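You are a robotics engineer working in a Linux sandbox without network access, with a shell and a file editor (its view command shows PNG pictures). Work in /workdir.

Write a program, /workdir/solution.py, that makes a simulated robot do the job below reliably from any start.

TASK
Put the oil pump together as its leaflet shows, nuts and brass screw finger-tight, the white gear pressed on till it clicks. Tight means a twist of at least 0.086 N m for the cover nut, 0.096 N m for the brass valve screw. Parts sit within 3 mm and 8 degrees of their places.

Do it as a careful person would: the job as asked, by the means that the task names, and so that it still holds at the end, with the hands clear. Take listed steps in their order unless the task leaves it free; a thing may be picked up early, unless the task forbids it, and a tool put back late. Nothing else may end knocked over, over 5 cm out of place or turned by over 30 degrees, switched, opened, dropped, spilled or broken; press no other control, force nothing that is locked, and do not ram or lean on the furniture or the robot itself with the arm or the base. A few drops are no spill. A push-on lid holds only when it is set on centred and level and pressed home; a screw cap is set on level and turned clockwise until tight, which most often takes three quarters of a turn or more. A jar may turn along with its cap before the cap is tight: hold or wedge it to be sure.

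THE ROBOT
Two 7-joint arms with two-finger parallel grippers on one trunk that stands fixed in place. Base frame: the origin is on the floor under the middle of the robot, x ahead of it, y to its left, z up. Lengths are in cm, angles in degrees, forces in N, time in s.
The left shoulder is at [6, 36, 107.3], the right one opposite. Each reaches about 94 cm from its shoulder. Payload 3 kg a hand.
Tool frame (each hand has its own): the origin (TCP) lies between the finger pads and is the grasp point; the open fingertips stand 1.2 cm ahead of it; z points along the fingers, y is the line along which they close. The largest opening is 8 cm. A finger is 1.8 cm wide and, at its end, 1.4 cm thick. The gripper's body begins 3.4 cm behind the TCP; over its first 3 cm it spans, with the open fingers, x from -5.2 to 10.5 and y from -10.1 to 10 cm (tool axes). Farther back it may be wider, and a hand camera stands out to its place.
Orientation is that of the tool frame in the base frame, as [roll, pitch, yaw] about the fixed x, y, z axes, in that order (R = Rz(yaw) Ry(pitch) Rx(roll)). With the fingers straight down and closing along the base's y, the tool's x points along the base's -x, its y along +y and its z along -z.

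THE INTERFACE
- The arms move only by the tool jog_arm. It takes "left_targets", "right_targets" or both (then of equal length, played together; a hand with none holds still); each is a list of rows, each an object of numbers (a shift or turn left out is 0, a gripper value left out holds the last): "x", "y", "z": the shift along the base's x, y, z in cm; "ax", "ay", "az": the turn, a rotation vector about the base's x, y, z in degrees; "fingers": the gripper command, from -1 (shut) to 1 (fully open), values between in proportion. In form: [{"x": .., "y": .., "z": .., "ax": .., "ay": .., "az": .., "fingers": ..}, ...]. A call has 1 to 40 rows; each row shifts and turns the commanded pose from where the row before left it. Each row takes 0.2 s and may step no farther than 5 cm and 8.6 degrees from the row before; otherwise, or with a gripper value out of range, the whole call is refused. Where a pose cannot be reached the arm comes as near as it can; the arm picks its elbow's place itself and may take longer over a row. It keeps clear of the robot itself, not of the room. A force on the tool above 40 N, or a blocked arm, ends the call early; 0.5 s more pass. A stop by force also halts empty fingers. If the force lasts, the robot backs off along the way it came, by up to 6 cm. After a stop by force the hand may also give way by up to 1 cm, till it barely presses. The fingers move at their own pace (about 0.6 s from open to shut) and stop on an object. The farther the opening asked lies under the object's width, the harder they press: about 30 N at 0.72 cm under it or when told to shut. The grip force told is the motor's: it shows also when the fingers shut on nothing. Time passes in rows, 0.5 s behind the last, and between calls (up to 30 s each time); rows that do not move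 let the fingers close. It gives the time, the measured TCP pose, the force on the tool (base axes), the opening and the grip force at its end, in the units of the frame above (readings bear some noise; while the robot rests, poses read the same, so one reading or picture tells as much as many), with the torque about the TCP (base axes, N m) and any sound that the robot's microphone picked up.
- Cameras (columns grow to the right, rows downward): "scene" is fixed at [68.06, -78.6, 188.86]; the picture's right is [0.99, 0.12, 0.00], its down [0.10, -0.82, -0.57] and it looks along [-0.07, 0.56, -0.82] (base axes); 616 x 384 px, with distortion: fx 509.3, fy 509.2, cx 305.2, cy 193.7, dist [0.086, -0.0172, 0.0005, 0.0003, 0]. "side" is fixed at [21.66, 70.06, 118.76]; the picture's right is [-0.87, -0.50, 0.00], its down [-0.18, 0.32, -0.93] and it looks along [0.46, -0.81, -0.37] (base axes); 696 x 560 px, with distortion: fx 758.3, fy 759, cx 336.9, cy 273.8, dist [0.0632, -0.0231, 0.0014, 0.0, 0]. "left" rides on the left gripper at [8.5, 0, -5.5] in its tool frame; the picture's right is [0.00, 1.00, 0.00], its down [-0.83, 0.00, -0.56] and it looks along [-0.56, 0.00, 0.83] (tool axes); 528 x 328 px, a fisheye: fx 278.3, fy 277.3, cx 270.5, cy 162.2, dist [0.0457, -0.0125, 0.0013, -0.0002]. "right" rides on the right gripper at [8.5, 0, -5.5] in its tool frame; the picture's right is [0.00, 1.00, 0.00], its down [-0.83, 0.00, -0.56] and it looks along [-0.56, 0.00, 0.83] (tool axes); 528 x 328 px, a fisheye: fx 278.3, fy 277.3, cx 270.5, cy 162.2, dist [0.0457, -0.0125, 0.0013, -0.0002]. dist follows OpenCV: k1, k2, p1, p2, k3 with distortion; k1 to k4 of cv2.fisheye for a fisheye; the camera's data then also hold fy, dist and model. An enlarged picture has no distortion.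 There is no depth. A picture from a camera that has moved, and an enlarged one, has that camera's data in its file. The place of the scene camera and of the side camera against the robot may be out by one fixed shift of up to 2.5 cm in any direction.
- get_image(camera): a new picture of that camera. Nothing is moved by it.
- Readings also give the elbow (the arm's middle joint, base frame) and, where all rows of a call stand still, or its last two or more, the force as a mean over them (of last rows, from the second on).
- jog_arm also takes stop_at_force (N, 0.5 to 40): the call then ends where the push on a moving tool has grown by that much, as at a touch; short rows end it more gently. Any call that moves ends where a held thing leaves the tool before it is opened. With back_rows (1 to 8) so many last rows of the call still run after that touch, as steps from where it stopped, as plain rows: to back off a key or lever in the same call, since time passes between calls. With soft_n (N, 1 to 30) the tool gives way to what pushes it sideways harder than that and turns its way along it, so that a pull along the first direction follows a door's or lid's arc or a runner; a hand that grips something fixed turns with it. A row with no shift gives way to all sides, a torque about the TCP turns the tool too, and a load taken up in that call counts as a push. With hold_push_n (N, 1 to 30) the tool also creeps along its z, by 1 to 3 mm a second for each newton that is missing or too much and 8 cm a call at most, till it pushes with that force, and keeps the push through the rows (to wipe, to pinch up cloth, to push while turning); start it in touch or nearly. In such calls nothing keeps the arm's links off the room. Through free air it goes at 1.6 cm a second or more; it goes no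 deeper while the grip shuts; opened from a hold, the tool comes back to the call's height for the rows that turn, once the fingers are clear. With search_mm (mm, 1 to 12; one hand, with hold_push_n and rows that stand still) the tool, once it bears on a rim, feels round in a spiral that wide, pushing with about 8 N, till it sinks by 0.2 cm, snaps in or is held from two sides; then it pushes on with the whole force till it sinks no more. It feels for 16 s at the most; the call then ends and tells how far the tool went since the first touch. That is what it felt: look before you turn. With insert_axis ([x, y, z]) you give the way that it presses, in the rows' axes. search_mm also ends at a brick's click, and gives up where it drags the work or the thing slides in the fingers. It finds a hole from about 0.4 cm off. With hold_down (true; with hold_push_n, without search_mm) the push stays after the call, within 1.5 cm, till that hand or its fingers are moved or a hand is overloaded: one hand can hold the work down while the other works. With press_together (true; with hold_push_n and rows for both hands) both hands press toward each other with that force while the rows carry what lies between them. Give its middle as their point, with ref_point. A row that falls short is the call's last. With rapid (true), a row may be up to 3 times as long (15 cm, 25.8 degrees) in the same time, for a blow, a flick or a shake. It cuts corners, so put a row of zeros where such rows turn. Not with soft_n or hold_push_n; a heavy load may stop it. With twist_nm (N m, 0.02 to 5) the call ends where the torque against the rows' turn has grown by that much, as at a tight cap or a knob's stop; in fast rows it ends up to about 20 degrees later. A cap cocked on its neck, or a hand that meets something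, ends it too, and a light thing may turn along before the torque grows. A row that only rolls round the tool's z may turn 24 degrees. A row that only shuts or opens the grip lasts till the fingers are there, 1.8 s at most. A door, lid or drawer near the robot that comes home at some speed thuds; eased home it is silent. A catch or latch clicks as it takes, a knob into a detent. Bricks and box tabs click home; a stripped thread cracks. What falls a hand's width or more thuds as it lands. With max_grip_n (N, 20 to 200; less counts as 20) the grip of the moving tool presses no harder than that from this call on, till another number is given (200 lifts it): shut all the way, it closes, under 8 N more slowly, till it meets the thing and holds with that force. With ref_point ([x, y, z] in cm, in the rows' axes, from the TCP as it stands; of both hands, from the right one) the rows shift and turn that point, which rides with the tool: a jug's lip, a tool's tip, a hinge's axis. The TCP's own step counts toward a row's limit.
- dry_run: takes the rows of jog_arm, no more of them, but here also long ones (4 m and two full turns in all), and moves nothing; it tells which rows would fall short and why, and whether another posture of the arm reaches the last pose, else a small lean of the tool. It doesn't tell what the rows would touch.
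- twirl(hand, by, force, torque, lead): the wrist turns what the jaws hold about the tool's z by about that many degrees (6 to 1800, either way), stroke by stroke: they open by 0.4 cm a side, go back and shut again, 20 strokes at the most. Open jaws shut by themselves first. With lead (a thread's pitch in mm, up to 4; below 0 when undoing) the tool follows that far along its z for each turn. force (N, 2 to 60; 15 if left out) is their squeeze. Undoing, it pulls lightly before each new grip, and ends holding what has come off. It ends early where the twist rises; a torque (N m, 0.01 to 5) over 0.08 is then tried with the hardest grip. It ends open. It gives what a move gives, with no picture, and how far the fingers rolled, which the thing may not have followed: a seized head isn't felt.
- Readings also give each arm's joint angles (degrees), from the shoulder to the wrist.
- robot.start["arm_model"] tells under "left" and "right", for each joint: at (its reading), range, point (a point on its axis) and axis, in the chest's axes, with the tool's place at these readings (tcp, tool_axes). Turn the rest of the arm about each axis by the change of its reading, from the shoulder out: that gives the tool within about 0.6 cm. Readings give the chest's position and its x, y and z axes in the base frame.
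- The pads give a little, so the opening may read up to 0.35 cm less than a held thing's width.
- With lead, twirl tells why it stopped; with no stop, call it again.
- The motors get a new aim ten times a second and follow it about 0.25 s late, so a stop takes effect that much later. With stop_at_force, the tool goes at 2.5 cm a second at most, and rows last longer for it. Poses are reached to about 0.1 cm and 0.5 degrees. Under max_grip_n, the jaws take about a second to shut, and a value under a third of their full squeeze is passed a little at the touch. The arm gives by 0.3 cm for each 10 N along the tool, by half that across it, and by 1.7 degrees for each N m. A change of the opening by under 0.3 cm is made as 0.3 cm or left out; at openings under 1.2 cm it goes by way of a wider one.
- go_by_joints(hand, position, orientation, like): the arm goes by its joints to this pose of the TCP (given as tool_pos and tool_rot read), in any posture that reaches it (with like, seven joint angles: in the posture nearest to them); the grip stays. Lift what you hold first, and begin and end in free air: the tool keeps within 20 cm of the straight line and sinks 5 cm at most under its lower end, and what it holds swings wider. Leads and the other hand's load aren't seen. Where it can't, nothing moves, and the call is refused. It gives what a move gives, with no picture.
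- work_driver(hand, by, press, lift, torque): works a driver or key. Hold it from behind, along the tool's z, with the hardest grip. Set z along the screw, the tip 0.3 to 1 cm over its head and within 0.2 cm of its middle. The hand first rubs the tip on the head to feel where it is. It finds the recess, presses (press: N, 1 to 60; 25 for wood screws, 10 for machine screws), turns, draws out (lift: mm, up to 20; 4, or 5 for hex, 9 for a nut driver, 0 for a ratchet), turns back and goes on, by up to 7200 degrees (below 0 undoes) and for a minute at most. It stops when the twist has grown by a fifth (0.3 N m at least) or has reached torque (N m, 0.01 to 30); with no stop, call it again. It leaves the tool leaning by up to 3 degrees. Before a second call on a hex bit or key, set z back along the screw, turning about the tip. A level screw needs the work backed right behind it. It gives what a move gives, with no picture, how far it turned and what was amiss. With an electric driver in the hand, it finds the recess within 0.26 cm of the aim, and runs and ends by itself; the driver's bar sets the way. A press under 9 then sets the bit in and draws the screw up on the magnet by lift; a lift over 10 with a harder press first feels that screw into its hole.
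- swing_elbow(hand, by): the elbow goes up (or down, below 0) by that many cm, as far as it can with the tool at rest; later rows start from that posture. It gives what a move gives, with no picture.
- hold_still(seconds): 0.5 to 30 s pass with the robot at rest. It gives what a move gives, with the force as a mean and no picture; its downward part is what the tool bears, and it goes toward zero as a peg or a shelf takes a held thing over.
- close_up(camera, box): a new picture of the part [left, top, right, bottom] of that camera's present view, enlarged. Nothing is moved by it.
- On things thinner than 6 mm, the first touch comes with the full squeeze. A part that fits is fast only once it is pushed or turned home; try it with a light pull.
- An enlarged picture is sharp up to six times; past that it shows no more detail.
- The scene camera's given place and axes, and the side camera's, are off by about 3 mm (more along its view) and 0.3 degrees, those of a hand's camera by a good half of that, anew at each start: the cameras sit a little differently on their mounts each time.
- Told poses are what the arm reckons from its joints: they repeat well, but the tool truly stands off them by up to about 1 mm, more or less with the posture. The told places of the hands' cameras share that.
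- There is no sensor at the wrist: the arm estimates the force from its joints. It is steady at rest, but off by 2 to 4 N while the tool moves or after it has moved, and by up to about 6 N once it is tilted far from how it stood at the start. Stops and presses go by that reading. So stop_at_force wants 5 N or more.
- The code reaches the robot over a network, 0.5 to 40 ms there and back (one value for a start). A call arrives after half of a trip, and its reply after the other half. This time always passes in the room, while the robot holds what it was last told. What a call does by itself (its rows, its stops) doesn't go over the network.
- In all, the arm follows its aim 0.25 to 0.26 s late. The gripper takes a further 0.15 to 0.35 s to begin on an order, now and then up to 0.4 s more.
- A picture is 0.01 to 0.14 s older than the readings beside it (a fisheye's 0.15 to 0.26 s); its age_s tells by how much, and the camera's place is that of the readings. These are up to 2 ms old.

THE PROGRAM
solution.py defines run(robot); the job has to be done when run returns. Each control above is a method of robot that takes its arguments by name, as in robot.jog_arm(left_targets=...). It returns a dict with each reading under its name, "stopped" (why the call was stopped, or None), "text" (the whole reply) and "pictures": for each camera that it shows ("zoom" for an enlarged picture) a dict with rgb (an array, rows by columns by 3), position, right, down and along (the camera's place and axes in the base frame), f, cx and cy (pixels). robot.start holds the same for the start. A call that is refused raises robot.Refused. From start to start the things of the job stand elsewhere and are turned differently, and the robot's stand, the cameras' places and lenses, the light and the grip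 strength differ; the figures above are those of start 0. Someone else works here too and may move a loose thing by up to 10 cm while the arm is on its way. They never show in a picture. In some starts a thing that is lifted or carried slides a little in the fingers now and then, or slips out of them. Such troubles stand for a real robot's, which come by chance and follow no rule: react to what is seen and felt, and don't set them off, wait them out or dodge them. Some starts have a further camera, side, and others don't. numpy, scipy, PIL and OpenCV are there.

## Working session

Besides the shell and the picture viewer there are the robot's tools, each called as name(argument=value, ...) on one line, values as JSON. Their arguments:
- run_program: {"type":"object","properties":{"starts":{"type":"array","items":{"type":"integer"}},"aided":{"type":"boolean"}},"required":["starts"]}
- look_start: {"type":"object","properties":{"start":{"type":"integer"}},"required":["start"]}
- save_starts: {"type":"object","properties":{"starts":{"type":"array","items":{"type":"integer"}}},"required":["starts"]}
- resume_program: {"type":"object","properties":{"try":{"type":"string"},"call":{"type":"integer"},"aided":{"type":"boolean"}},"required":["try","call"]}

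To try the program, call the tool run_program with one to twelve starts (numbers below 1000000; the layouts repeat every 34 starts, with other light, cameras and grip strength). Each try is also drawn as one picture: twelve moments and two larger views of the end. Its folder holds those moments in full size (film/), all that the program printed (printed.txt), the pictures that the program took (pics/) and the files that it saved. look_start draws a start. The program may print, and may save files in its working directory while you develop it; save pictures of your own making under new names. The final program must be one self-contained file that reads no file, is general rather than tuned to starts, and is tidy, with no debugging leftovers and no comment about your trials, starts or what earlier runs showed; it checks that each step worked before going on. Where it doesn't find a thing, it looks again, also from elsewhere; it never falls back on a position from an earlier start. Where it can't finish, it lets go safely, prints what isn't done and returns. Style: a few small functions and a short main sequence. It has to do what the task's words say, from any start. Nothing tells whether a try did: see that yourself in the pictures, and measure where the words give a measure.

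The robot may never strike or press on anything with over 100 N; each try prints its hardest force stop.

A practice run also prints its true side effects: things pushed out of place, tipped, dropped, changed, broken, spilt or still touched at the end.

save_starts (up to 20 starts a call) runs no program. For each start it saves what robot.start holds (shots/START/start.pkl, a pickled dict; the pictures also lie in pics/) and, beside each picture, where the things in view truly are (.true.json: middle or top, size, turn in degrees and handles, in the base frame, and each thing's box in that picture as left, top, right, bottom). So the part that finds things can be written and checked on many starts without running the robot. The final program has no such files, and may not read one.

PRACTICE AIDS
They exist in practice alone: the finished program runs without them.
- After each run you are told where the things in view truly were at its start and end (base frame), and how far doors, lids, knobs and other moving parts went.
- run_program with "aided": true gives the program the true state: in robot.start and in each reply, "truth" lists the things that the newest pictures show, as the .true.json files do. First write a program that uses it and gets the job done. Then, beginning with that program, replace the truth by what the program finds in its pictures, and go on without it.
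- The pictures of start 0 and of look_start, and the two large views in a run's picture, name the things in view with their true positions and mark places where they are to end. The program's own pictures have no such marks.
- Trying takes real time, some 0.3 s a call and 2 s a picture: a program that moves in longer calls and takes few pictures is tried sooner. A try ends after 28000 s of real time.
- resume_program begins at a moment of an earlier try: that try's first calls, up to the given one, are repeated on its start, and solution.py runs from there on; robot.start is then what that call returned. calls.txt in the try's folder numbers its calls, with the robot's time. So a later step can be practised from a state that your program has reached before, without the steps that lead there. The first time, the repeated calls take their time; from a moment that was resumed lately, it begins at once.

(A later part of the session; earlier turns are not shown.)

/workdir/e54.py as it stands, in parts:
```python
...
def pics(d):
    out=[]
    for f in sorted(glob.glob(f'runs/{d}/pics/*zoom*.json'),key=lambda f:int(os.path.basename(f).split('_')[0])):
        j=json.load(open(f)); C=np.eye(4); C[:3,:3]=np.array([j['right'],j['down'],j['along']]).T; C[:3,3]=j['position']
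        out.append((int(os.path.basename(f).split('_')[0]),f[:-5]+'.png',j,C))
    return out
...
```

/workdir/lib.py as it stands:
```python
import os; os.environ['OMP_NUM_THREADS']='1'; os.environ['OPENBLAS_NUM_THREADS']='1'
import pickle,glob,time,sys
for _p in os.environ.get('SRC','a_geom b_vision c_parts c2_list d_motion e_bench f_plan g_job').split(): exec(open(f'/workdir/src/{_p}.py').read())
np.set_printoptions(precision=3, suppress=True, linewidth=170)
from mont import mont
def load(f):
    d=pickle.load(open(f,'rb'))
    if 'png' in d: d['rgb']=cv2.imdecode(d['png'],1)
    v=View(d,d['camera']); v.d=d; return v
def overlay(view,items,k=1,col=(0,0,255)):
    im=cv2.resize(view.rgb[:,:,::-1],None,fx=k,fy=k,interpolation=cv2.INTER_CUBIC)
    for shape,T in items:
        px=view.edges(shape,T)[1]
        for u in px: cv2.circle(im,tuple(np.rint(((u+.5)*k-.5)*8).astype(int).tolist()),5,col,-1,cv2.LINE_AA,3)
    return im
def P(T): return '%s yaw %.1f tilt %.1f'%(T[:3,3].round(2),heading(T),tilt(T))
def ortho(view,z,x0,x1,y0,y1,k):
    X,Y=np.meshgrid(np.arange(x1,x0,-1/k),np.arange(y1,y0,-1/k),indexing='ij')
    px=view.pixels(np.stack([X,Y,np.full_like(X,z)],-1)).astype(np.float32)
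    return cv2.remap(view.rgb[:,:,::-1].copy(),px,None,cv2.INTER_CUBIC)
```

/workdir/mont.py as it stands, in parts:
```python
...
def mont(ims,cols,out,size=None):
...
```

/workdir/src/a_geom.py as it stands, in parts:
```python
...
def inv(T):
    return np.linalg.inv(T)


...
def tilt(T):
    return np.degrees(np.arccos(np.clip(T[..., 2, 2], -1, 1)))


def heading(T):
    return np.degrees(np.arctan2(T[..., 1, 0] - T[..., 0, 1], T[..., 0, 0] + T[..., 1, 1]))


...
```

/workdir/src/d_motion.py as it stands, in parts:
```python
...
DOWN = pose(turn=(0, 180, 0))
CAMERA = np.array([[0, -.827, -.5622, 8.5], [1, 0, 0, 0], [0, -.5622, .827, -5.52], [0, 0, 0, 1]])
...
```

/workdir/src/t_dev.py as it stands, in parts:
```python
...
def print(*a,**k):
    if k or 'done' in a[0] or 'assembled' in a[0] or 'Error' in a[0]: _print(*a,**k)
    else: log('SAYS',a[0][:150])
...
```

View /workdir/v/a.png

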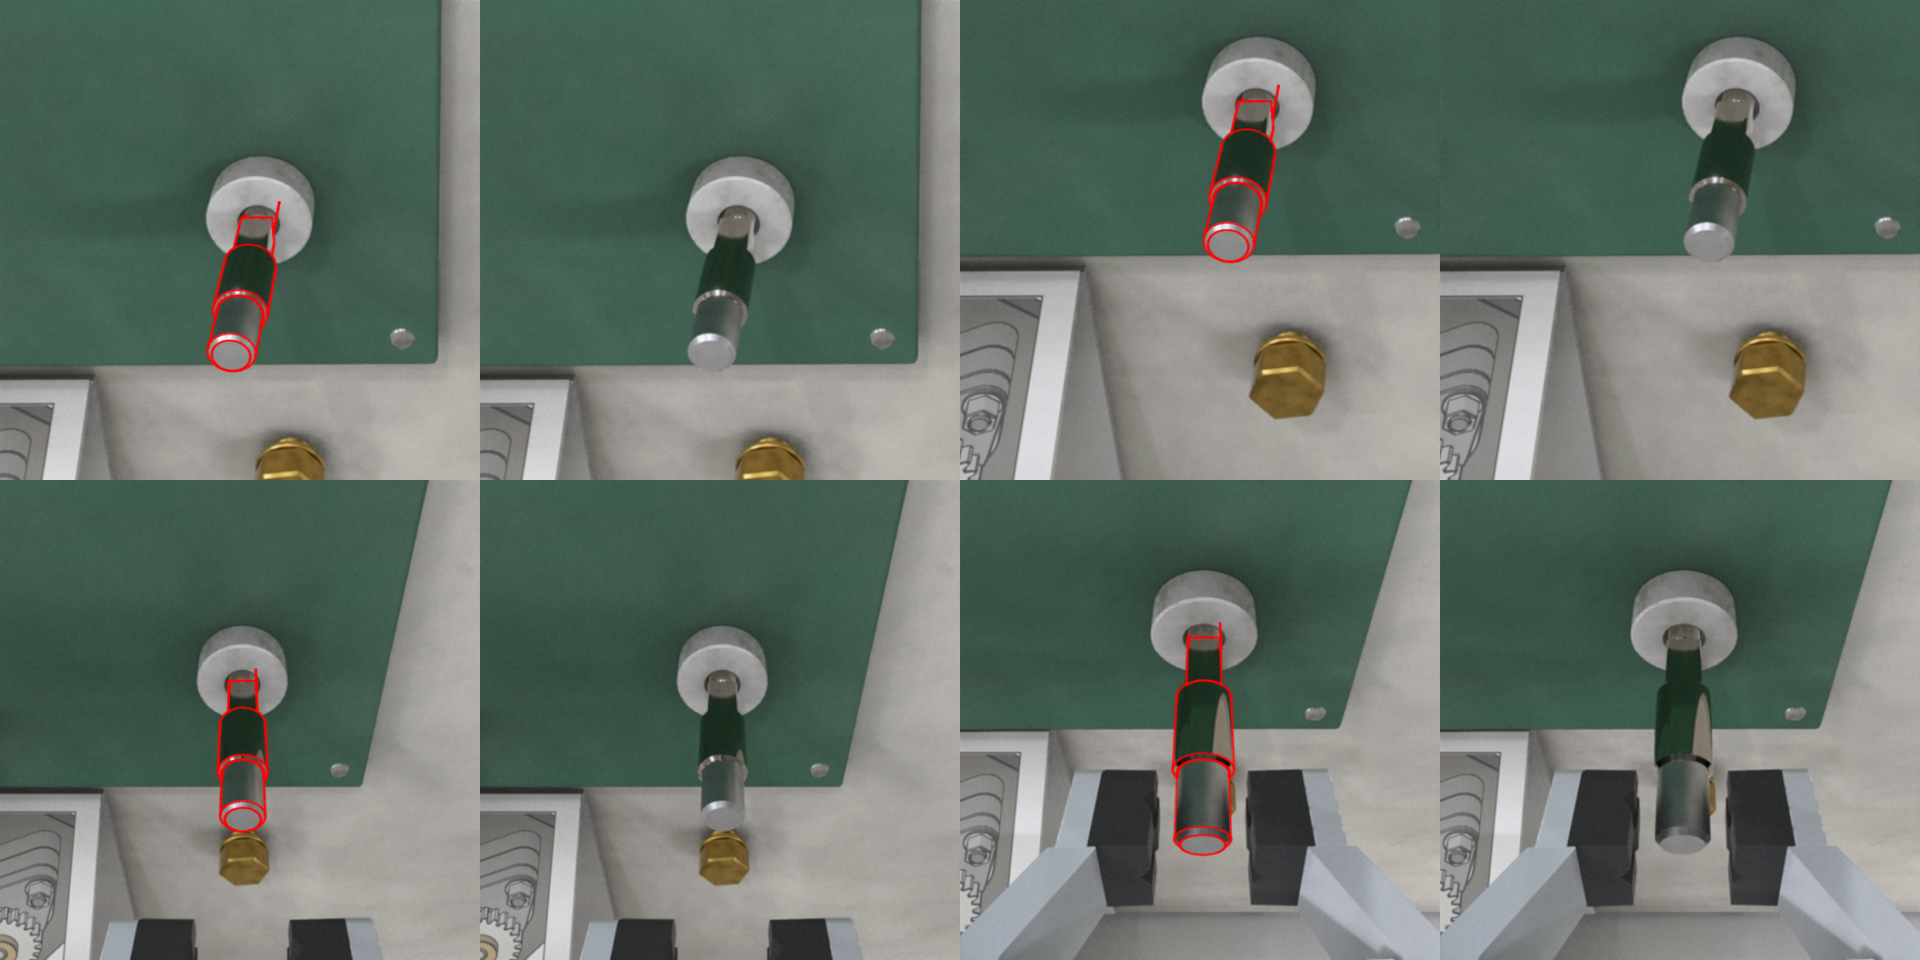

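```bash
cd /workdir && ls runs/041_start138/ && cat runs/041_start138/printed.txt | head -40; cat src/c2_list.py src/c_parts.py
```

```text
calls.txt
film
film.png
pics
printed.txt
solution.py
cover nut: the right hand was stopped: stopped in row 9 (right hand): the held thing left the tool; the commanded pose is now the measured one
cover nut: the cover nut is not in sight
cover nut: the cover nut is not in sight
cover nut: the cover nut is not in sight
cover nut: the cover nut is not in sight
cover nut: the cover nut is not in sight
cover nut: the cover nut is not in sight
cover nut: the cover nut is not in sight
Not done: cover nut, drive gear, relief plunger, relief spring, valve screw


@dataclass(eq=False)
class Part:
    name: str
    shape: Shape
    period: int                # the turn after which it looks the same; 0 if round
    seat: tuple                # where its foot belongs, in the body's frame
    key: int                   # its heading there, where that matters
    mouth: float               # the height of its foot where it meets its close fit
    entered: float             # the height of its foot when it has been put in
    holds: tuple               # how far down on it the fingertips may reach and its width there, the best first
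    flats: int = 0             # the turn from one pair of faces to the next; 0 if it is held by a round part
    waist: float = .7          # where it is held when it lies on its side
    grip: int = 200
    pitch: float = 0
    two_way: bool = False      # either end may be up; such parts drop home by themselves
    tint: str = None
    under: tuple = None        # a hold from below, for when it has fallen on its head
    pose: np.ndarray = None    # as last seen; once fitted, in the body's frame
    view: View = None          # the picture that it was last seen in
    fitted: bool = False
    clicked: bool = False

    @property
    def sinks(self):
        """Whether it ends deep in the valve's bore."""
        return self.shape in (PLUNGER, SPRING)

    @property
    def steady(self):
        """The tilt from which it surely falls back onto its foot."""
        return .62 * np.degrees(np.arctan2(self.shape.prisms[0].radii.min(), self.shape.middle[2]))

    @property
    def down(self):
        """Whether, being in its place, it was last seen on its seat; the gear has to have been heard."""
        if self.shape is GEAR:
            return self.clicked
        return self.sinks or self.pose[2, 3] < self.seat[2] + (.1 if self.pitch else .3)

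    def alike(self, T, near):
        """Of all poses in which the part looks as it does in T, the one nearest to another."""
        flips = [np.eye(4)] + [pose(2 * self.shape.middle[2] * UP, (180, 0, 0))] * self.two_way
        return min((T @ flip @ spin(a) for flip in flips for a in range(0, 360, self.period or 2)),
                   key=lambda C: apart(C, near))


def leaflet():
    """The parts in the order of the leaflet's steps."""
    relief = dict(key=None, mouth=TOWER, entered=TOWER - .8, holds=((1, 1.2), (1.35, 1.2)), waist=.9, grip=20)
    return [
        Part('outer rotor', OUTER, 72, (*POCKET, FLOOR), -90, FLANGE, FLANGE - .45, ((.65, 4.2),), two_way=True),
        Part('inner rotor', INNER, 90, (0, 0, FLOOR), 0, FLANGE, FLANGE - .45, ((.65, 2.3),), 90, two_way=True,
             tint='brass'),
        Part('shaft', SHAFT, 90, (0, 0, 1.2), 0, FLANGE, 1.2, ((5.1, 1),), waist=5.5),
        Part('cover', COVER, 180, (0, 0, FLANGE), 0, STUD_TOP, FLANGE, ((1.02, 2.4),), under=(.8, 5.4)),
        *[Part('cover nut', NUT, 60, (*stud, 4.91), None, STUD_TOP, 5.65, ((.35, 1.3),), 60, .2, pitch=.125,
               under=(.45, 1.7)) for stud in STUDS],
        Part('drive gear', GEAR, 15, (0, 0, 6.08), None, SHAFT_TOP, 6.3, ((.25, 5), (.95, 2.3)), under=(.8, 5)),
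        Part('relief plunger', PLUNGER, 0, (*VALVE, 1.4), **relief, two_way=True),
        Part('relief spring', SPRING, 0, (*VALVE, 3.2), **relief, two_way=True, tint='blue'),
        Part('valve screw', SCREW, 60, (*VALVE, 5.28), None, TOWER, 5.78, ((.98, 1.9), (1.3, 1.9)), 60, 1.2, 22, .125,
             tint='brass', under=(.45, 1.25))]


# ---------------------------------------------------------------- the pump's parts (origin: the middle of the foot)

TABLE, MAT = 74., 75.2
POCKET, VALVE, STUDS = (0, .256), (0, -5.), ((-3.6, 0), (3.6, 0))
FLOOR, FLANGE, TOWER, STUD_TOP, SHAFT_TOP = 2.6, 4.02, 5.85, 6.1, 7.45
FLANGE_OUTLINE = hull((0, 0, 2.8), *[(x, -POCKET[1], 1) for x, _ in STUDS])
TEETH = np.interp(np.abs(wrap(np.arange(360), 15)), (2.3, 5.8), (2.5, 2.15))

BODY = Shape(Prism(FLANGE_OUTLINE, 2.55, FLANGE, (0, .06), POCKET), Prism(FLANGE_OUTLINE, 1.2, 2.55, at=POCKET),
             Prism(disc(4.29), FLOOR, FLANGE, (0, .05), POCKET, hole=True), Prism(disc(.8), 1.3, FLOOR, hole=True),
             *[Prism(disc(.76), FLANGE, STUD_TOP, at=stud) for stud in STUDS],
             Prism(disc(2.4), 1.2, TOWER, (0, .06), VALVE), Prism(disc(1.28), 1.3, TOWER, (0, .1), VALVE, hole=True),
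             Prism(slab(1.6, 1.7), 1.2, 3, at=(0, -3.2)), Prism(slab(11.2, 14.6, .8), 0, 1.2, (0, .05), (0, -.8)),
             *[Prism(polygon(6, 1), 1.2, 1.72, at=bolt) for bolt in product((-4.3, 4.3), (-6.8, 5.2))])
OUTER = Shape(Prism(disc(4.2), 0, 1.4, (.04, .04)), Prism(lobed(5, 1.52, .217, -.007), 0, 1.4, (.04, .04), hole=True))
INNER = Shape(Prism(lobed(4, 1.2, .218), 0, 1.4, (.04, .04)), Prism(polygon(4, .89), 0, 1.4, (.04, .04), hole=True),
              spacing=.07)
SHAFT = Shape(Prism(disc(.77), 0, 1.52), Prism(polygon(4, .75), 1.52, 2.93), Prism(disc(1.19), 2.93, 4.85, (.08, .08)),
              Prism(disc(1), 4.85, 6.25, (0, .1)), spacing=.05)
HOLDER = Shape(Prism(disc(2.6), 0, 1, (0, .03)), Prism(disc(1.04), 0, 1, hole=True))
COVER = Shape(Prism(hull((0, 0, 2.7), *[(x, y, 1) for x, y in STUDS]), 0, .9, (.06, .06)),
              Prism(disc(2.4), .9, 1.7, (0, .05)), Prism(disc(1.29), 0, 1.7, (0, .05), hole=True),
              *[Prism(disc(.88), 0, .9, (0, .06), stud, hole=True) for stud in STUDS])
NUT = Shape(Prism(disc(1.7), 0, .2, (.04, .04)), Prism(polygon(6, 1.3), .2, 1.11, (.05, .06)),
            Prism(disc(.86), 0, 1.11, (.04, .06), hole=True), spacing=.05)
GEAR = Shape(Prism(TEETH, 0, .85), Prism(disc(2.3), .85, 1.38, (0, .04)),
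             Prism(disc(1.06), 0, 1.38, (.04, .04), hole=True))
PLUNGER = Shape(Prism(disc(1.2), 0, 1.8, (.1, .1)), spacing=.04)
SPRING = Shape(Prism(disc(1.2), 0, 1.9), Prism(disc(.93), 0, 1.9, hole=True), spacing=.04)
SCREW = Shape(Prism(disc(1.25), 0, .53), Prism(disc(2.1), .53, .73, (.04, .04)),
              Prism(polygon(6, 1.9), .73, 1.85, (.087, .087)), spacing=.05)

PAD = Shape(Prism(slab(20, 62, .3), TABLE - MAT, 0), spacing=.3)
EASEL = Shape(*[Prism(slab(19.3 - .577 * z, 42), z, z + 1.4, at=(9.65 + .289 * z, 0)) for z in range(26)], spacing=5)
PRINT = Shape(lines=np.array([((u, y), (v, w)) for u, v, y, w in
                              [(0, 20, y, y) for y in (-21, -10.1, 0, 10.1, 21)] +
                              [(u, u, -20, 20) for u in (0, 9.55, 18.4)] +
                              [(1.4, 8, y, y) for y in (-10.5, -19.5)] + [(u, u, -10.7, -19.3) for u in (1.2, 8.1)]])
              @ [[.5, 0, .866], [0, 1, 0]] + (0, 0, .4), spacing=.3)
```

```bash
cd /workdir && cat src/f_plan.py src/d_motion.py
```

```text
# ---------------------------------------------------------------- choosing grasps that leave room for the hand

PLAY = .7       # how much wider than a part the fingers open
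SHUT = -PLAY    # the width for which they don't open at all
PALM = np.array([(x, y, z) for x, z in ((-2, -3.4), (0, -3.4), (2, -3.4), (-2.2, -7), (2.2, -7), (-3, -14), (3, -14))
                 for y in np.linspace(-10, 10, 14)] +
                [(x, y, z) for x, z in ((-5.2, -7.7), (-5.2, -4.2), (-3.5, -4.2)) for y in (-1.6, 0, 1.6)] +
                [(x, y, z) for x, z in ((6.9, -6.2), (8.2, -4.4), (9.4, -5.3), (10.5, -6.3)) for y in (-1.2, 0, 1.2)] +
                [(4, 0, -8.6), (5.5, 0, -7.8)] + [(*4.8 * ray, z) for ray in RAYS[::30] for z in range(-12, -30, -4)])
OFFSETS = 0, -.35, .35, -.65, .65    # of the part from the middle of the pads


def finger_points(width):
    """Points on the fingers, from where they hold that width to where they have let it go."""
    layers = (TIP, .66, 1.4), (.65, .88, 1.44), (-.6, .88, 1.44), (-1.6, .9, 2.1), (-2.6, 1, 2.7)
    return np.array([(x, side * y, z) for z, half, thick in layers for x in np.linspace(-half, half, 4)
                     for y in np.linspace(width / 2, (width + PLAY) / 2 + thick, 4) for side in (1, -1)])


class Relief:
    """How high things stand at each place on the bench, in cells of a millimetre."""

    def __init__(self, things):
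        self.origin = things[0][1][:2, 3] - (40, 70)
        heights = np.full((800, 1400), TABLE, np.float32)
        blocks = [carry(T, np.concatenate([np.c_[p.outline, np.full(360, z)] for z in (p.z0, p.z1)]))
                  for shape, T in things for p in shape.prisms if not p.hole]
        for block in sorted(blocks, key=lambda block: block[:, 2].max()):
            cv2.fillConvexPoly(heights, cv2.convexHull(np.stack(self.cells(block)[::-1], 1)), block[:, 2].max())
        self.heights = {0: heights}
        self.room = depth(np.abs(heights - MAT) < .3) / 10

    def cells(self, points):
        return tuple(np.int32((points[..., k] - self.origin[k]) * 10 + .5).clip(0, n - 1)
                     for k, n in enumerate((800, 1400)))

    def height(self, points):
        return self.heights[0][self.cells(points)]

    def gap(self, points, mm):
        """How far the lowest of each set of points is above all that stands within so many millimetres."""
        if mm not in self.heights:
            kernel = cv2.getStructuringElement(cv2.MORPH_ELLIPSE, (2 * mm + 1, 2 * mm + 1))
            self.heights[mm] = cv2.dilate(self.heights[0], kernel)
        return (points[..., 2] - self.heights[mm][self.cells(points)]).min(-1)


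def grip(hold, yaw, lean, offset=0, roll=0):
    """The tool's pose in the frame of a standing part, with the lowest edge of the fingertips at the hold."""
    height = hold + .66 * abs(np.sin(np.radians(lean))) + 2 * abs(np.sin(np.radians(roll)))
    return tool_at((0, 0, height), yaw, lean) @ pose(turn=(roll, 0, 0)) @ pose((offset, 0, -TIP))


def grasps(part):
    """Groups of tool poses in the part's frame, each with its width between the fingers and a cost for each pose."""
    kinds = [(hold, width, part.flats or 10, 2 * rank) for rank, (hold, width) in enumerate(part.holds)]
    for hold, width, every, cost in kinds + [(part.holds[0][0], 1.2 * part.holds[0][1], 10, 7)] * bool(part.flats):
        ways = np.array(list(product(range(part.flats // 2, 360, every), range(-40, 41, 5), OFFSETS)))
        yield np.array([grip(hold, *way) for way in ways]), width, cost + 14 * ways[:, 2] ** 2
    if 35 < tilt(part.pose) < 145:
        level = np.degrees(np.arctan2(part.pose[2, 1], part.pose[2, 0]))
        ways = np.array(list(product((0, 180), (0, -12, 12), range(-180, 180, 5), (.15, .4, .7), OFFSETS)))
        tools = [tool_at((0, 0, part.waist), level + side + roll, lean) @ pose((offset, 0, deep - TIP))
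                 for side, roll, lean, deep, offset in ways]
        yield np.array(tools), np.ptp(part.shape.box[:, 1]), 7 + np.abs(ways) @ (0, .2, 0, -4, 5)


def pinches(part):
    """Grasps from any side. They will do to shift the part, though it may turn in them."""
    ways = np.array(list(product((0, 180), range(-40, 41, 10), (.2, .5), OFFSETS)))
    tools = np.array([tool_at((0, 0, 0), side, lean) @ pose((x, 0, deep - TIP)) for side, lean, deep, x in ways])
    for yaw, roll in product(range(0, 180, 15), (0, -8, 8, -16, 16)):
        frame = inv(part.pose) @ pose(part.pose[:3, 3]) @ spin(yaw) @ pose(turn=(roll, 0, 0))
        points = carry(inv(frame), part.shape.rims[:, :3])
        a, b = (points[y > y.max() - .15].mean(0) for y in (points[:, 1], -points[:, 1]))
        skew = np.hypot(*(a - b)[::2]) / (a - b)[1]
        if skew < .6:
            yield frame @ pose((a + b) / 2) @ tools, np.ptp(points[:, 1]), 30 * skew + np.abs(ways) @ (0, 0, -4, 5)


@dataclass
class Plan:
    cost: float = np.inf
    hand: Hand = None
    grasp: np.ndarray = None   # the tool's pose in the part's frame
    width: float = 0
    goal: np.ndarray = None    # the part's pose at its seat (in the body's frame) or on the mat; none for a handover
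    direct: bool = False       # the goal is the seat


class Planner:
    """Weighs ways to handle one part. With whim, it strays from the best ones, so that a new try differs."""

    def __init__(self, bench, part, hands, whim=0):
        self.bench, self.part, self.hands, self.whim = bench, part, hands, whim
        self.relief, self.margin = Relief(bench.things(part)), 7

    def effort(self, tools, width):
        """For each hand, the cost of each of these poses; infinite where it has no room or can't reach."""
        fingers, gap = carry(tools, finger_points(width)), self.relief.gap
        cost = tilt(tools @ DOWN) / 10 + np.abs(heading(tools @ DOWN)) / 60 + 3 * (gap(fingers, 4) < .1)
        cost[(gap(fingers, 1) < .1) | (gap(carry(tools, PALM), self.margin) < self.margin / 18)] = np.inf
        spare = np.array([hand.spare(tools) for hand in self.hands])
        strain = np.where(spare > self.margin / 10, 8 / (1 + spare.clip(0)), np.inf)
        return cost + strain + self.whim * np.random.rand(*spare.shape)

    def allows(self, plan):
        """Whether the grasp still has room, now that the part has been seen better."""
        self.margin = 2
        return np.isfinite(self.effort(self.part.pose @ plan.grasp[None], plan.width)[self.hands.index(plan.hand), 0])

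    def seats(self, tools, width):
        """The ways to put the part in: the grasps that they suit, the part's poses, and the costs."""
        part = self.part
        for angle in range(0, 360, 10) if part.key is None else range(part.key, part.key + 360, part.period):
            seat = pose(part.seat) @ spin(angle)
            entered = self.bench.body @ raised(seat, part.entered - part.seat[2])
            costs = [self.effort(entered @ spin(-turn) @ tools, width) for turn in ((0, 30) if part.pitch else (0,))]
            yield np.arange(len(tools)), np.tile(seat, (len(tools), 1, 1)), np.max(costs, 0)

    def free_places(self):
        """The two places on each half of the mat where the part has the most room."""
        places = []
        for side, rows in product((1, -1), ((10, 13, 16), (19, 22, 25))):
            points = carry(self.bench.mat, lattice((-6, -4, -2, 0), np.array(rows) * side, 0).reshape(-1, 3))
            room = self.relief.room[self.relief.cells(points)]
            if room.max() > self.part.shape.size / 2 + 1:
                places.append(points[room.argmax()])
        return places

    def rests(self, tools, width):
        """The ways to set the part down: best upright, else lying with its top toward the robot, else on its head."""
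        part, shape = self.part, self.part.shape
        slender = np.ptp(shape.box[:, 2]) > .6 * shape.size
        for place, yaw, lean in product(self.free_places(), range(-135, 136, 45), range(-45, 36, 10)):
            poses = tool_at((0, 0, 0), yaw, lean) @ inv(tools)
            off = np.minimum(tilt(poses), 180 - tilt(poses)) if part.two_way else tilt(poses)
            rise = np.abs(off - 90)
            costs = np.select([off < part.steady, slender & (rise < 16), off > 165],
                              [5 * off / part.steady, 40 + rise / 5 + 10 * poses[:, 0, 2], 240 - off], np.inf)
            which = np.flatnonzero(np.isfinite(costs))
            if len(which):
                poses = poses[which]
                poses[:, :3, 3] += place - carry(poses, [shape.middle])[:, 0]
                poses[:, 2, 3] += MAT - carry(poses, shape.rims[::4, :3])[..., 2].min(1)
                yield which, poses, self.effort(poses @ tools[which], width) + costs[which]

    def cheapest(self, groups, direct):
        best = Plan()
        for tools, width, costs in groups:
            hopeful = costs.min(0) < best.cost
            tools, costs = tools[hopeful], costs[:, hopeful]
            for which, goals, more in (self.seats if direct else self.rests)(tools, width) if len(tools) else ():
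                total = costs[:, which] + more
                h, k = np.unravel_index(total.argmin(), total.shape)
                if total[h, k] < best.cost:
                    best = Plan(total[h, k], self.hands[h], tools[which[k]], width, goals[k], direct)
        return best

    def usable(self, groups):
        """The grasps that have room where the part is now, with their costs for each hand."""
        found, middle = [], carry(self.part.pose, self.part.shape.middle)
        for tools, width, costs in groups:
            placed = self.part.pose @ tools
            sight = np.linspace(middle, (placed @ CAMERA)[:, :3, 3] + 4 * UP, 10, axis=1)[:, 1:]
            costs = costs + self.effort(placed, width) + 60 * placed[:, 2, 1] ** 2 + 8 * (self.relief.gap(sight, 0) < 0)
            some = np.isfinite(costs).any(0)
            if some.any() and width + PLAY < 8:
                found.append((tools[some], width, costs[:, some]))
        return found

    def exact(self):
        """A grasp that takes the part to its seat or, failing that, to a better place on the mat."""
        groups = self.usable(grasps(self.part))
        plan = self.cheapest(groups, True)
        if not plan.hand or (plan.cost > 15 and tilt(self.part.pose) > 35):
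            return min(plan, self.cheapest(groups, False), key=lambda plan: plan.cost)
        return plan

    def from_below(self):
        """A grasp on the underside of a part that is on its head, which leaves its top to the other hand."""
        if self.part.under and tilt(self.part.pose) > 120:
            hold, width = self.part.under
            ways = product(range(0, 360, self.part.period), range(-20, 21, 5))
            tools = np.array([pose(turn=(180, 0, 0)) @ grip(-hold, *way) for way in ways])
            for tools, _, costs in self.usable([(tools, width, 0)]):
                h, k = np.unravel_index(costs.argmin(), costs.shape)
                return Plan(costs[h, k], self.hands[h], tools[k], width)
        return Plan()

    def rough(self):
        return self.cheapest(self.usable(pinches(self.part)), False)

    def dragged(self):
        """A way to set the shut fingertips on a cornered part and drag it into the open."""
        part, gap, best = self.part, self.relief.gap, Plan()
        points = carry(part.pose, part.shape.rims[:, :3])
        crest = points[points[:, 2] > points[:, 2].max() - .05]
        top = min(crest, key=lambda point: np.linalg.norm(point - crest.mean(0)))
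        ways = np.array(list(product(range(-150, 151, 15), range(-30, 41, 10), (0, -.9, .9))))
        tools = np.array([tool_at(top, yaw, lean) @ pose((-.66 * np.sign(lean), y, -TIP)) for yaw, lean, y in ways])
        costs = self.effort(tools, SHUT) + np.abs(ways[:, 2])
        for shift in 3 * RAYS[::15] @ np.eye(2, 3):
            if min(gap(points + share * shift, 0) for share in (.3, .6, 1)) > min(gap(points, 0), 0) - .3:
                cramped = sum(gap(points + shift, mm) < -.3 for mm in range(5, 30, 4))
                total = costs + self.effort(pose(shift) @ tools, SHUT) + 4 * cramped - np.abs(tools[:, :3, 1] @ shift)
                h, k = np.unravel_index(total.argmin(), total.shape)
                if total[h, k] < best.cost:
                    best = Plan(total[h, k], self.hands[h], inv(part.pose) @ tools[k], SHUT, pose(shift) @ part.pose)
        return best

    def fetch(self):
        for way, self.margin in product((self.from_below, self.exact, self.rough, self.dragged), (7, 3)):
            plan = way()
            if plan.hand:
                return plan
        raise Trouble(f'there is no way to take the {self.part.name}')

    def put_away(self, hand, grasp, width):
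        """The pose on the mat for a part that this hand holds."""
        costs = np.array([[0 if other is hand else np.inf] for other in self.hands])
        plan = self.cheapest([(grasp[None], width, costs)], False)
        if not plan.hand:
            raise Trouble(f'there is no room to set the {self.part.name} down')
        return plan.goal

    def strokes(self):
        """A hand, its grasp (at yaw 0) and the yaws between which it can turn a nut or screw."""
        yaws, best = np.arange(165, -166, -5), (np.inf,)
        turns = pose(carry(self.bench.body, self.part.seat)) @ np.array([spin(yaw) for yaw in yaws])
        for (rank, (hold, width)), lean, roll in product(enumerate(self.part.holds), range(-10, 36, 5), (0, -3, 3)):
            grasp = pose((.018 * lean, 0, 0)) @ grip(hold, 0, lean, 0, roll)    # both ends of the flats on the pads
            costs = self.effort(turns @ grasp, width) + 4 * rank + abs(roll)
            for span, cost in ((140, 2), (80, 4), (65, 20)):
                worst = np.lib.stride_tricks.sliding_window_view(costs, span // 5 + 1, 1).max(2) + cost
                h, k = np.unravel_index(worst.argmin(), worst.shape)
                if worst[h, k] < best[0]:
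                    best = worst[h, k], self.hands[h], grasp, yaws[k], yaws[k] - span
        if len(best) == 1:
            raise Trouble(f'there is no room to turn the {self.part.name}')
        return best[1:]


# ---------------------------------------------------------------- the hands

DOWN = pose(turn=(0, 180, 0))
CAMERA = np.array([[0, -.827, -.5622, 8.5], [1, 0, 0, 0], [0, -.5622, .827, -5.52], [0, 0, 0, 1]])
TIP = 1.15
FINGER_LINES = np.array([((.66, .15, 1.125), (.66, 1.3, 1.125)), ((.87, .95, -.5), (.87, .95, .65)),
                         ((-.8, .83, -.58), (.8, .83, -.58)), ((-.87, .1, -.57), (-.87, .7, -.57)),
                         ((.87, 1.435, -.5), (.87, 1.435, .65))])


class Trouble(Exception):
    """A step did not go as it should."""


def tool_at(point, yaw, lean=0):
    """The tool pointing down. At yaw 0 its camera is on the robot's side; lean tips the fingers away from it."""
    return pose(point) @ spin(yaw) @ DOWN @ pose(turn=(0, -lean, 0))


def hover(tool, by):
    """The tool raised so that what was between its fingers stays in line with their gap."""
    return pose(by * unit(UP - tool[:3, 1] * tool[2, 1])) @ tool


def viewpoint(eye, yaw=0, lean=-5):
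    """The tool's pose that has its camera at the eye."""
    return tool_at(eye, yaw, lean) @ pose(-CAMERA[:3, 3])


def glide(A, B, step):
    """Tool poses from A (left out) to B, a step apart, whose yaw never goes round by the back."""
    def numbers(T):
        yaw = heading(T @ DOWN)
        return np.r_[T[:3, 3], turn_between(spin(yaw) @ DOWN, T), yaw]
    start, change = numbers(A), numbers(B) - numbers(A)
    count = int(max(np.linalg.norm(change[:3]) / step, (np.linalg.norm(change[3:6]) + abs(change[6])) / 8)) + 1
    return [pose(n[:3], n[3:6]) @ spin(n[6]) @ DOWN for n in np.linspace(start, start + change, count + 1)[1:]]


def jaws(width):
    """The fingers at this opening and the palm, as far as they hide things from the hand's camera."""
    return Shape(*[Prism(slab(1.8, thick), z0, z1, at=(0, side * (width + thick) / 2)) for side in (1, -1)
                   for thick, z0, z1 in ((1.45, -.6, TIP), (2.1, -2, -.6), (2.8, -3.4, -2))],
                 Prism(slab(4.2, 20), -5, -3.3), spacing=.5)


class Hand:
    def __init__(self, robot, side):
        self.robot, self.side, self.sign = robot, side, 1 if side == 'left' else -1
        self.rest()
        self.aim, self.mount = self.pose, CAMERA
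        self.lens = robot.get_image(camera=side)['pictures'][side]
        colours = self.lens['rgb'].reshape(-1, 3) + 1.
        self.white = np.median(colours / colours.mean(1, keepdims=True), 0)    # most of the room is grey
        self.shoulder, self.home = np.array((6, 36 * self.sign, 107.3)), tool_at((42, 45 * self.sign, 105), 0)

    def take(self, reply):
        at, angles, self.width = (reply[f'{self.side}_{name}'] for name in ('tool_pos', 'tool_rot', 'gripper_width'))
        self.pose = pose(at, Rotation.from_euler('xyz', angles, True).as_rotvec(True))
        self.reply = reply

    def spare(self, tools):
        """By how much the arm could stretch beyond these poses; below zero also where the wrist can't turn so."""
        out = tools[..., :3, 3] - 20.7 * tools[..., :3, 2] - self.shoulder
        along = (out * tools[..., :3, 2]).sum(-1)
        spare = 71.9 - np.hypot(along, np.sqrt((out ** 2).sum(-1) - along ** 2) - 8.8)
        yaw = heading(tools @ DOWN)
        roll = self.sign * (yaw - np.degrees(np.arctan2(out[..., 1], out[..., 0])))
        return np.where((roll > -170) & (roll < 108) & (np.abs(yaw) < 170), spare, -9)

    def jog(self, rows, **options):
        self.take(self.robot.jog_arm(**{self.side + '_targets': rows}, **options))
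        return not self.reply['stopped']

    def rest(self):
        self.take(self.robot.hold_still(seconds=.5))

    def raise_elbow(self):
        """Keeps the elbow from drifting round, move by move, till a joint is at its end."""
        if abs(self.reply[f'{self.side}_joint angles'][2]) > 22:
            self.take(self.robot.swing_elbow(hand=self.side, by=20))
            self.aim = self.pose

    def move(self, *stops, step=3, free=True, opening=None, **options):
        """Sets the fingers to the opening, goes by way of the stops and tells whether nothing stopped it. In free air
        it starts from where it is and comes to rest; in touch it starts from where it was told to be."""
        path = [self.pose if free else self.aim]
        for stop in stops:
            path += glide(path[-1], stop, step)
        path += path[-1:] * 2 * free
        rows = [dict(zip(('x', 'y', 'z', 'ax', 'ay', 'az'), np.r_[B[:3, 3] - A[:3, 3], turn_between(A, B)].tolist()))
                for A, B in zip(path, path[1:])]
        if opening is not None:
            rows.insert(0, {'fingers': min(opening, 8) / 4 - 1})
        done = all(self.jog(rows[first:first + 40], **options) for first in range(0, len(rows), 40))
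        self.aim = path[-1] if done else self.pose
        return done

    def go(self, *stops, **options):
        """A move that nothing should stop."""
        if not self.move(*stops, **options):
            raise Trouble(f'the {self.side} hand was stopped: {self.reply["stopped"]}')

    def fingers(self, opening, **options):
        self.move(free=False, opening=opening, **options)

    def settle(self, goal, within):
        """Goes to a nearby pose exactly. The arm moves in whole millimetres, so each try comes in from above."""
        for _ in range(4):
            miss, askew = self.pose[:3, 3] - goal[:3, 3], np.linalg.norm(turn_between(self.pose, goal))
            if np.hypot(*miss[:2]) < within and abs(miss[2]) < .1 and askew < .6:
                break
            self.go(*[raised(goal, .3)] * bool(miss[2] < .25), goal, step=.8)
        if apart(self.pose, goal) > .3:
            raise Trouble(f'the {self.side} hand falls short of its goal')
        self.aim = self.pose

    def look(self, point, radius, covers=()):
        """An enlarged picture of what lies within the radius of the point, rid of the camera's colour cast."""
        camera, lens = self.pose @ self.mount, self.lens
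        p = carry(inv(camera), point)
        off = np.arctan2(np.hypot(*p[:2]), p[2])
        middle = (lens['cx'], lens['cy']) + lens['f'] * off * (1 + lens['dist'][0] * off ** 2) * unit(p[:2])
        half = max(lens['f'] * radius / np.linalg.norm(p), 44)
        size = np.array(lens['rgb'].shape[1::-1])
        box = np.r_[(middle - half).clip(0, size - 30), (middle + half).clip(30, size)].astype(int).tolist()
        picture = self.robot.close_up(camera=self.side, box=box)['pictures']['zoom']
        picture['rgb'] = np.uint8((picture['rgb'] / self.white).clip(0, 255))
        return View(picture, camera, [(jaws(self.width), self.pose), *covers])

    def calibrate(self):
        """Finds how the camera really sits, from where it sees the open fingers."""
        views = [self.look(carry(self.pose, (0, side * 4.7, .3)), 2.2) for side in (-1, 1)]
        lines = [(line + (0, self.width / 2, 0)) * (1, side, 1) for line in FINGER_LINES for side in (1, -1)]
        for view in views:
            view.covers = []
        guesses = [self.pose @ pose(shift) for shift in product(np.linspace(-.45, .45, 4), repeat=3)]
        seen = best_fit(Shape(lines=lines, spacing=.03), guesses, views, (.25, .25, .25, .2, .2, .2), .15, self.pose)[1]
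        self.mount = inv(seen) @ self.pose @ self.mount
```

```bash
cd /workdir && cat e54.py && grep -n "" runs/041_start138/calls.txt | sed -n 138,185p | cut -c1-220; ls runs/041_start138/pics | sed -n 1,200p | tr '\n' ' ' | head -c 2500
```

```text
exec(open("lib.py").read())
import json,re
def pics(d):
    out=[]
    for f in sorted(glob.glob(f'runs/{d}/pics/*zoom*.json'),key=lambda f:int(os.path.basename(f).split('_')[0])):
        j=json.load(open(f)); C=np.eye(4); C[:3,:3]=np.array([j['right'],j['down'],j['along']]).T; C[:3,3]=j['position']
        out.append((int(os.path.basename(f).split('_')[0]),f[:-5]+'.png',j,C))
    return out
def view(p):
    n,f,j,C=p; rgb=cv2.imread(f)[:,:,::-1].copy(); return View(dict(rgb=rgb,f=j['f'],cx=j['cx'],cy=j['cy']),C)
def near(d,point,lo=0,hi=9999,rmax=7):
    for p in pics(d):
        if lo<=p[0]<=hi:
            q=carry(inv(p[3]),point); u=p[2]['f']*q[:2]/q[2]+(p[2]['cx'],p[2]['cy']); im=cv2.imread(p[1]); h,w=im.shape[:2]
            if q[2]>0 and (abs(u-(w/2,h/2))<(w*.3,h*.3)).all() and w/2*np.linalg.norm(q)/p[2]['f']<rmax*1.5: yield p
if __name__=='__main__':
    ps=list(near('041_start137',np.array((77,21.5,78.3)),100,480)); print([p[0] for p in ps])
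    ims=[]
    for p in ps[:12]:
        i=cv2.imread(p[1]); cv2.putText(i,str(p[0]),(4,26),0,1,(0,255,255),2); ims.append(i)
    mont(ims,4,'v/a.png',(420,420))
138:138 188.3 s jog_arm
139:139 188.3 s close_up
140:140 196.2 s jog_arm
141:141 197.5 s jog_arm
142:142 203.7 s jog_arm
143:143 203.7 s close_up
144:144 206.2 s jog_arm
145:145 208.8 s jog_arm
146:146 208.8 s close_up
147:147 210.3 s jog_arm
148:148 211.8 s jog_arm
149:149 215.2 s jog_arm
150:150 216.2 s swing_elbow
151:151 216.2 s close_up
152:152 218.6 s jog_arm
153:153 218.6 s close_up
154:154 220.7 s jog_arm
155:155 220.7 s close_up
156:156 222.4 s jog_arm
157:157 223.8 s jog_arm
158:158 225.1 s jog_arm
159:159 226.4 s jog_arm
160:160 231.7 s jog_arm
161:161 232.9 s jog_arm
162:162 235.2 s jog_arm
163:163 235.2 s close_up
164:164 237.1 s jog_arm
165:165 238.3 s jog_arm
166:166 242.2 s jog_arm
167:167 242.2 s close_up
168:168 244.1 s jog_arm
169:169 246.7 s jog_arm
170:170 246.7 s close_up
171:171 248.1 s jog_arm
172:172 249.6 s jog_arm
173:173 253.6 s jog_arm
174:174 255.3 s swing_elbow
175:175 255.3 s close_up
176:176 257.8 s jog_arm
177:177 257.8 s close_up
178:178 260.1 s jog_arm
179:179 260.1 s close_up
180:180 261.9 s jog_arm
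181:181 263.3 s jog_arm
182:182 264.6 s jog_arm
183:183 265.9 s jog_arm
184:184 268.3 s jog_arm
185:185 269.9 s jog_arm
000_left.json 000_left.png 000_right.json 000_right.png 000_scene.json 000_scene.png 000_side.json 000_side.png 002_left.json 002_left.png 004_right.json 004_right.png 007_zoom.json 007_zoom.png 008_zoom.json 008_zoom.png 012_zoom.json 012_zoom.png 013_zoom.json 013_zoom.png 016_zoom.json 016_zoom.png 022_zoom.json 022_zoom.png 023_zoom.json 023_zoom.png 029_zoom.json 029_zoom.png 030_zoom.json 030_zoom.png 031_zoom.json 031_zoom.png 032_zoom.json 032_zoom.png 033_zoom.json 033_zoom.png 034_zoom.json 034_zoom.png 035_zoom.json 035_zoom.png 036_zoom.json 036_zoom.png 037_zoom.json 037_zoom.png 038_zoom.json 038_zoom.png 039_zoom.json 039_zoom.png 040_zoom.json 040_zoom.png 043_zoom.json 043_zoom.png 044_zoom.json 044_zoom.png 045_zoom.json 045_zoom.png 046_zoom.json 046_zoom.png 047_zoom.json 047_zoom.png 048_zoom.json 048_zoom.png 049_zoom.json 049_zoom.png 050_zoom.json 050_zoom.png 051_zoom.json 051_zoom.png 052_zoom.json 052_zoom.png 053_zoom.json 053_zoom.png 055_zoom.json 055_zoom.png 056_zoom.json 056_zoom.png 062_zoom.json 062_zoom.png 063_zoom.json 063_zoom.png 064_zoom.json 064_zoom.png 065_zoom.json 065_zoom.png 066_zoom.json 066_zoom.png 067_zoom.json 067_zoom.png 068_zoom.json 068_zoom.png 069_zoom.json 069_zoom.png 070_zoom.json 070_zoom.png 073_zoom.json 073_zoom.png 074_zoom.json 074_zoom.png 075_zoom.json 075_zoom.png 076_zoom.json 076_zoom.png 077_zoom.json 077_zoom.png 078_zoom.json 078_zoom.png 079_zoom.json 079_zoom.png 080_zoom.json 080_zoom.png 081_zoom.json 081_zoom.png 082_zoom.json 082_zoom.png 083_zoom.json 083_zoom.png 084_zoom.json 084_zoom.png 086_zoom.json 086_zoom.png 090_zoom.json 090_zoom.png 094_zoom.json 094_zoom.png 1000_zoom.json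 1000_zoom.png 1001_zoom.json 1001_zoom.png 1002_zoom.json 1002_zoom.png 1003_zoom.json 1003_zoom.png 1004_zoom.json 1004_zoom.png 1005_zoom.json 1005_zoom.png 1006_zoom.json 1006_zoom.png 1007_zoom.json 1007_zoom.png 1008_zoom.json 1008_zoom.png 1009_zoom.json 1009_zoom.png 100_zoom.json 100_zoom.png 1010_zoom.json 1010_zoom.png 1013_zoom.json 1013_zoom.png 1014_zoom.json 1014_zoom.png 1015_zoom.json 1015_zoom.png 1016_zoom.json 1016_zoom.png 1017_zoom.json 1017_zoom.png 1018_zoom.json 1018_zoom.png 1019_zoom.json 1019_zoom.png 1020_zoom.json 1020_zoom.png 1021_zoom.json 1021_zoom.png 1025_zoom.json 1025_zoom.png 1026_zoom.json 1026_zoom.png 1027_zoom.json 1027_zoom.png 1028_zoom.json 1028_zoom.png 1029_zoom.json 1029_zoom.png 1030_zoom.json 1030_zoom.png 1031_zoom.json 1031_zoom.png 1032_zoom.
```

```bash
cd /workdir && cat > e58.py <<'E'
exec(open("e54.py").read().split("\nif __name__")[0])
ims=[]
for p in pics('041_start138'):
    if 128<=p[0]<=180:
        i=cv2.imread(p[1]); cv2.putText(i,str(p[0]),(4,26),0,1,(0,255,255),2); ims.append(i); T=p[3]@inv(CAMERA); print(p[0],T[:3,3].round(2),'yaw %.1f tilt %.1f'%(heading(T@DOWN),tilt(T@DOWN)))
mont(ims,5,'v/a.png',(400,400))
E
python3 e58.py
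```

```text
128 [80.47  5.93 81.75] yaw -45.1 tilt 9.6
136 [80.5   5.93 83.61] yaw -45.1 tilt 9.9
141 [81.77 31.5  85.51] yaw 0.4 tilt 10.0
144 [81.82 31.53 81.49] yaw -0.0 tilt 10.0
149 [80.53  5.72 89.05] yaw -0.1 tilt 10.0
151 [80.4   5.85 87.47] yaw -0.6 tilt 12.0
153 [80.5   5.8  86.34] yaw -1.6 tilt 12.0
161 [80.57  5.75 85.58] yaw -1.7 tilt 11.2
166 [ 75.03 -14.87  81.56] yaw -22.8 tilt 25.2
170 [ 75.17 -14.82  77.71] yaw -22.6 tilt 25.0
175 [80.2   5.59 87.16] yaw 30.0 tilt 25.4
177 [80.29  5.57 85.48] yaw 29.9 tilt 25.0
180 [80.39  5.48 84.35] yaw 29.9 tilt 25.6
```

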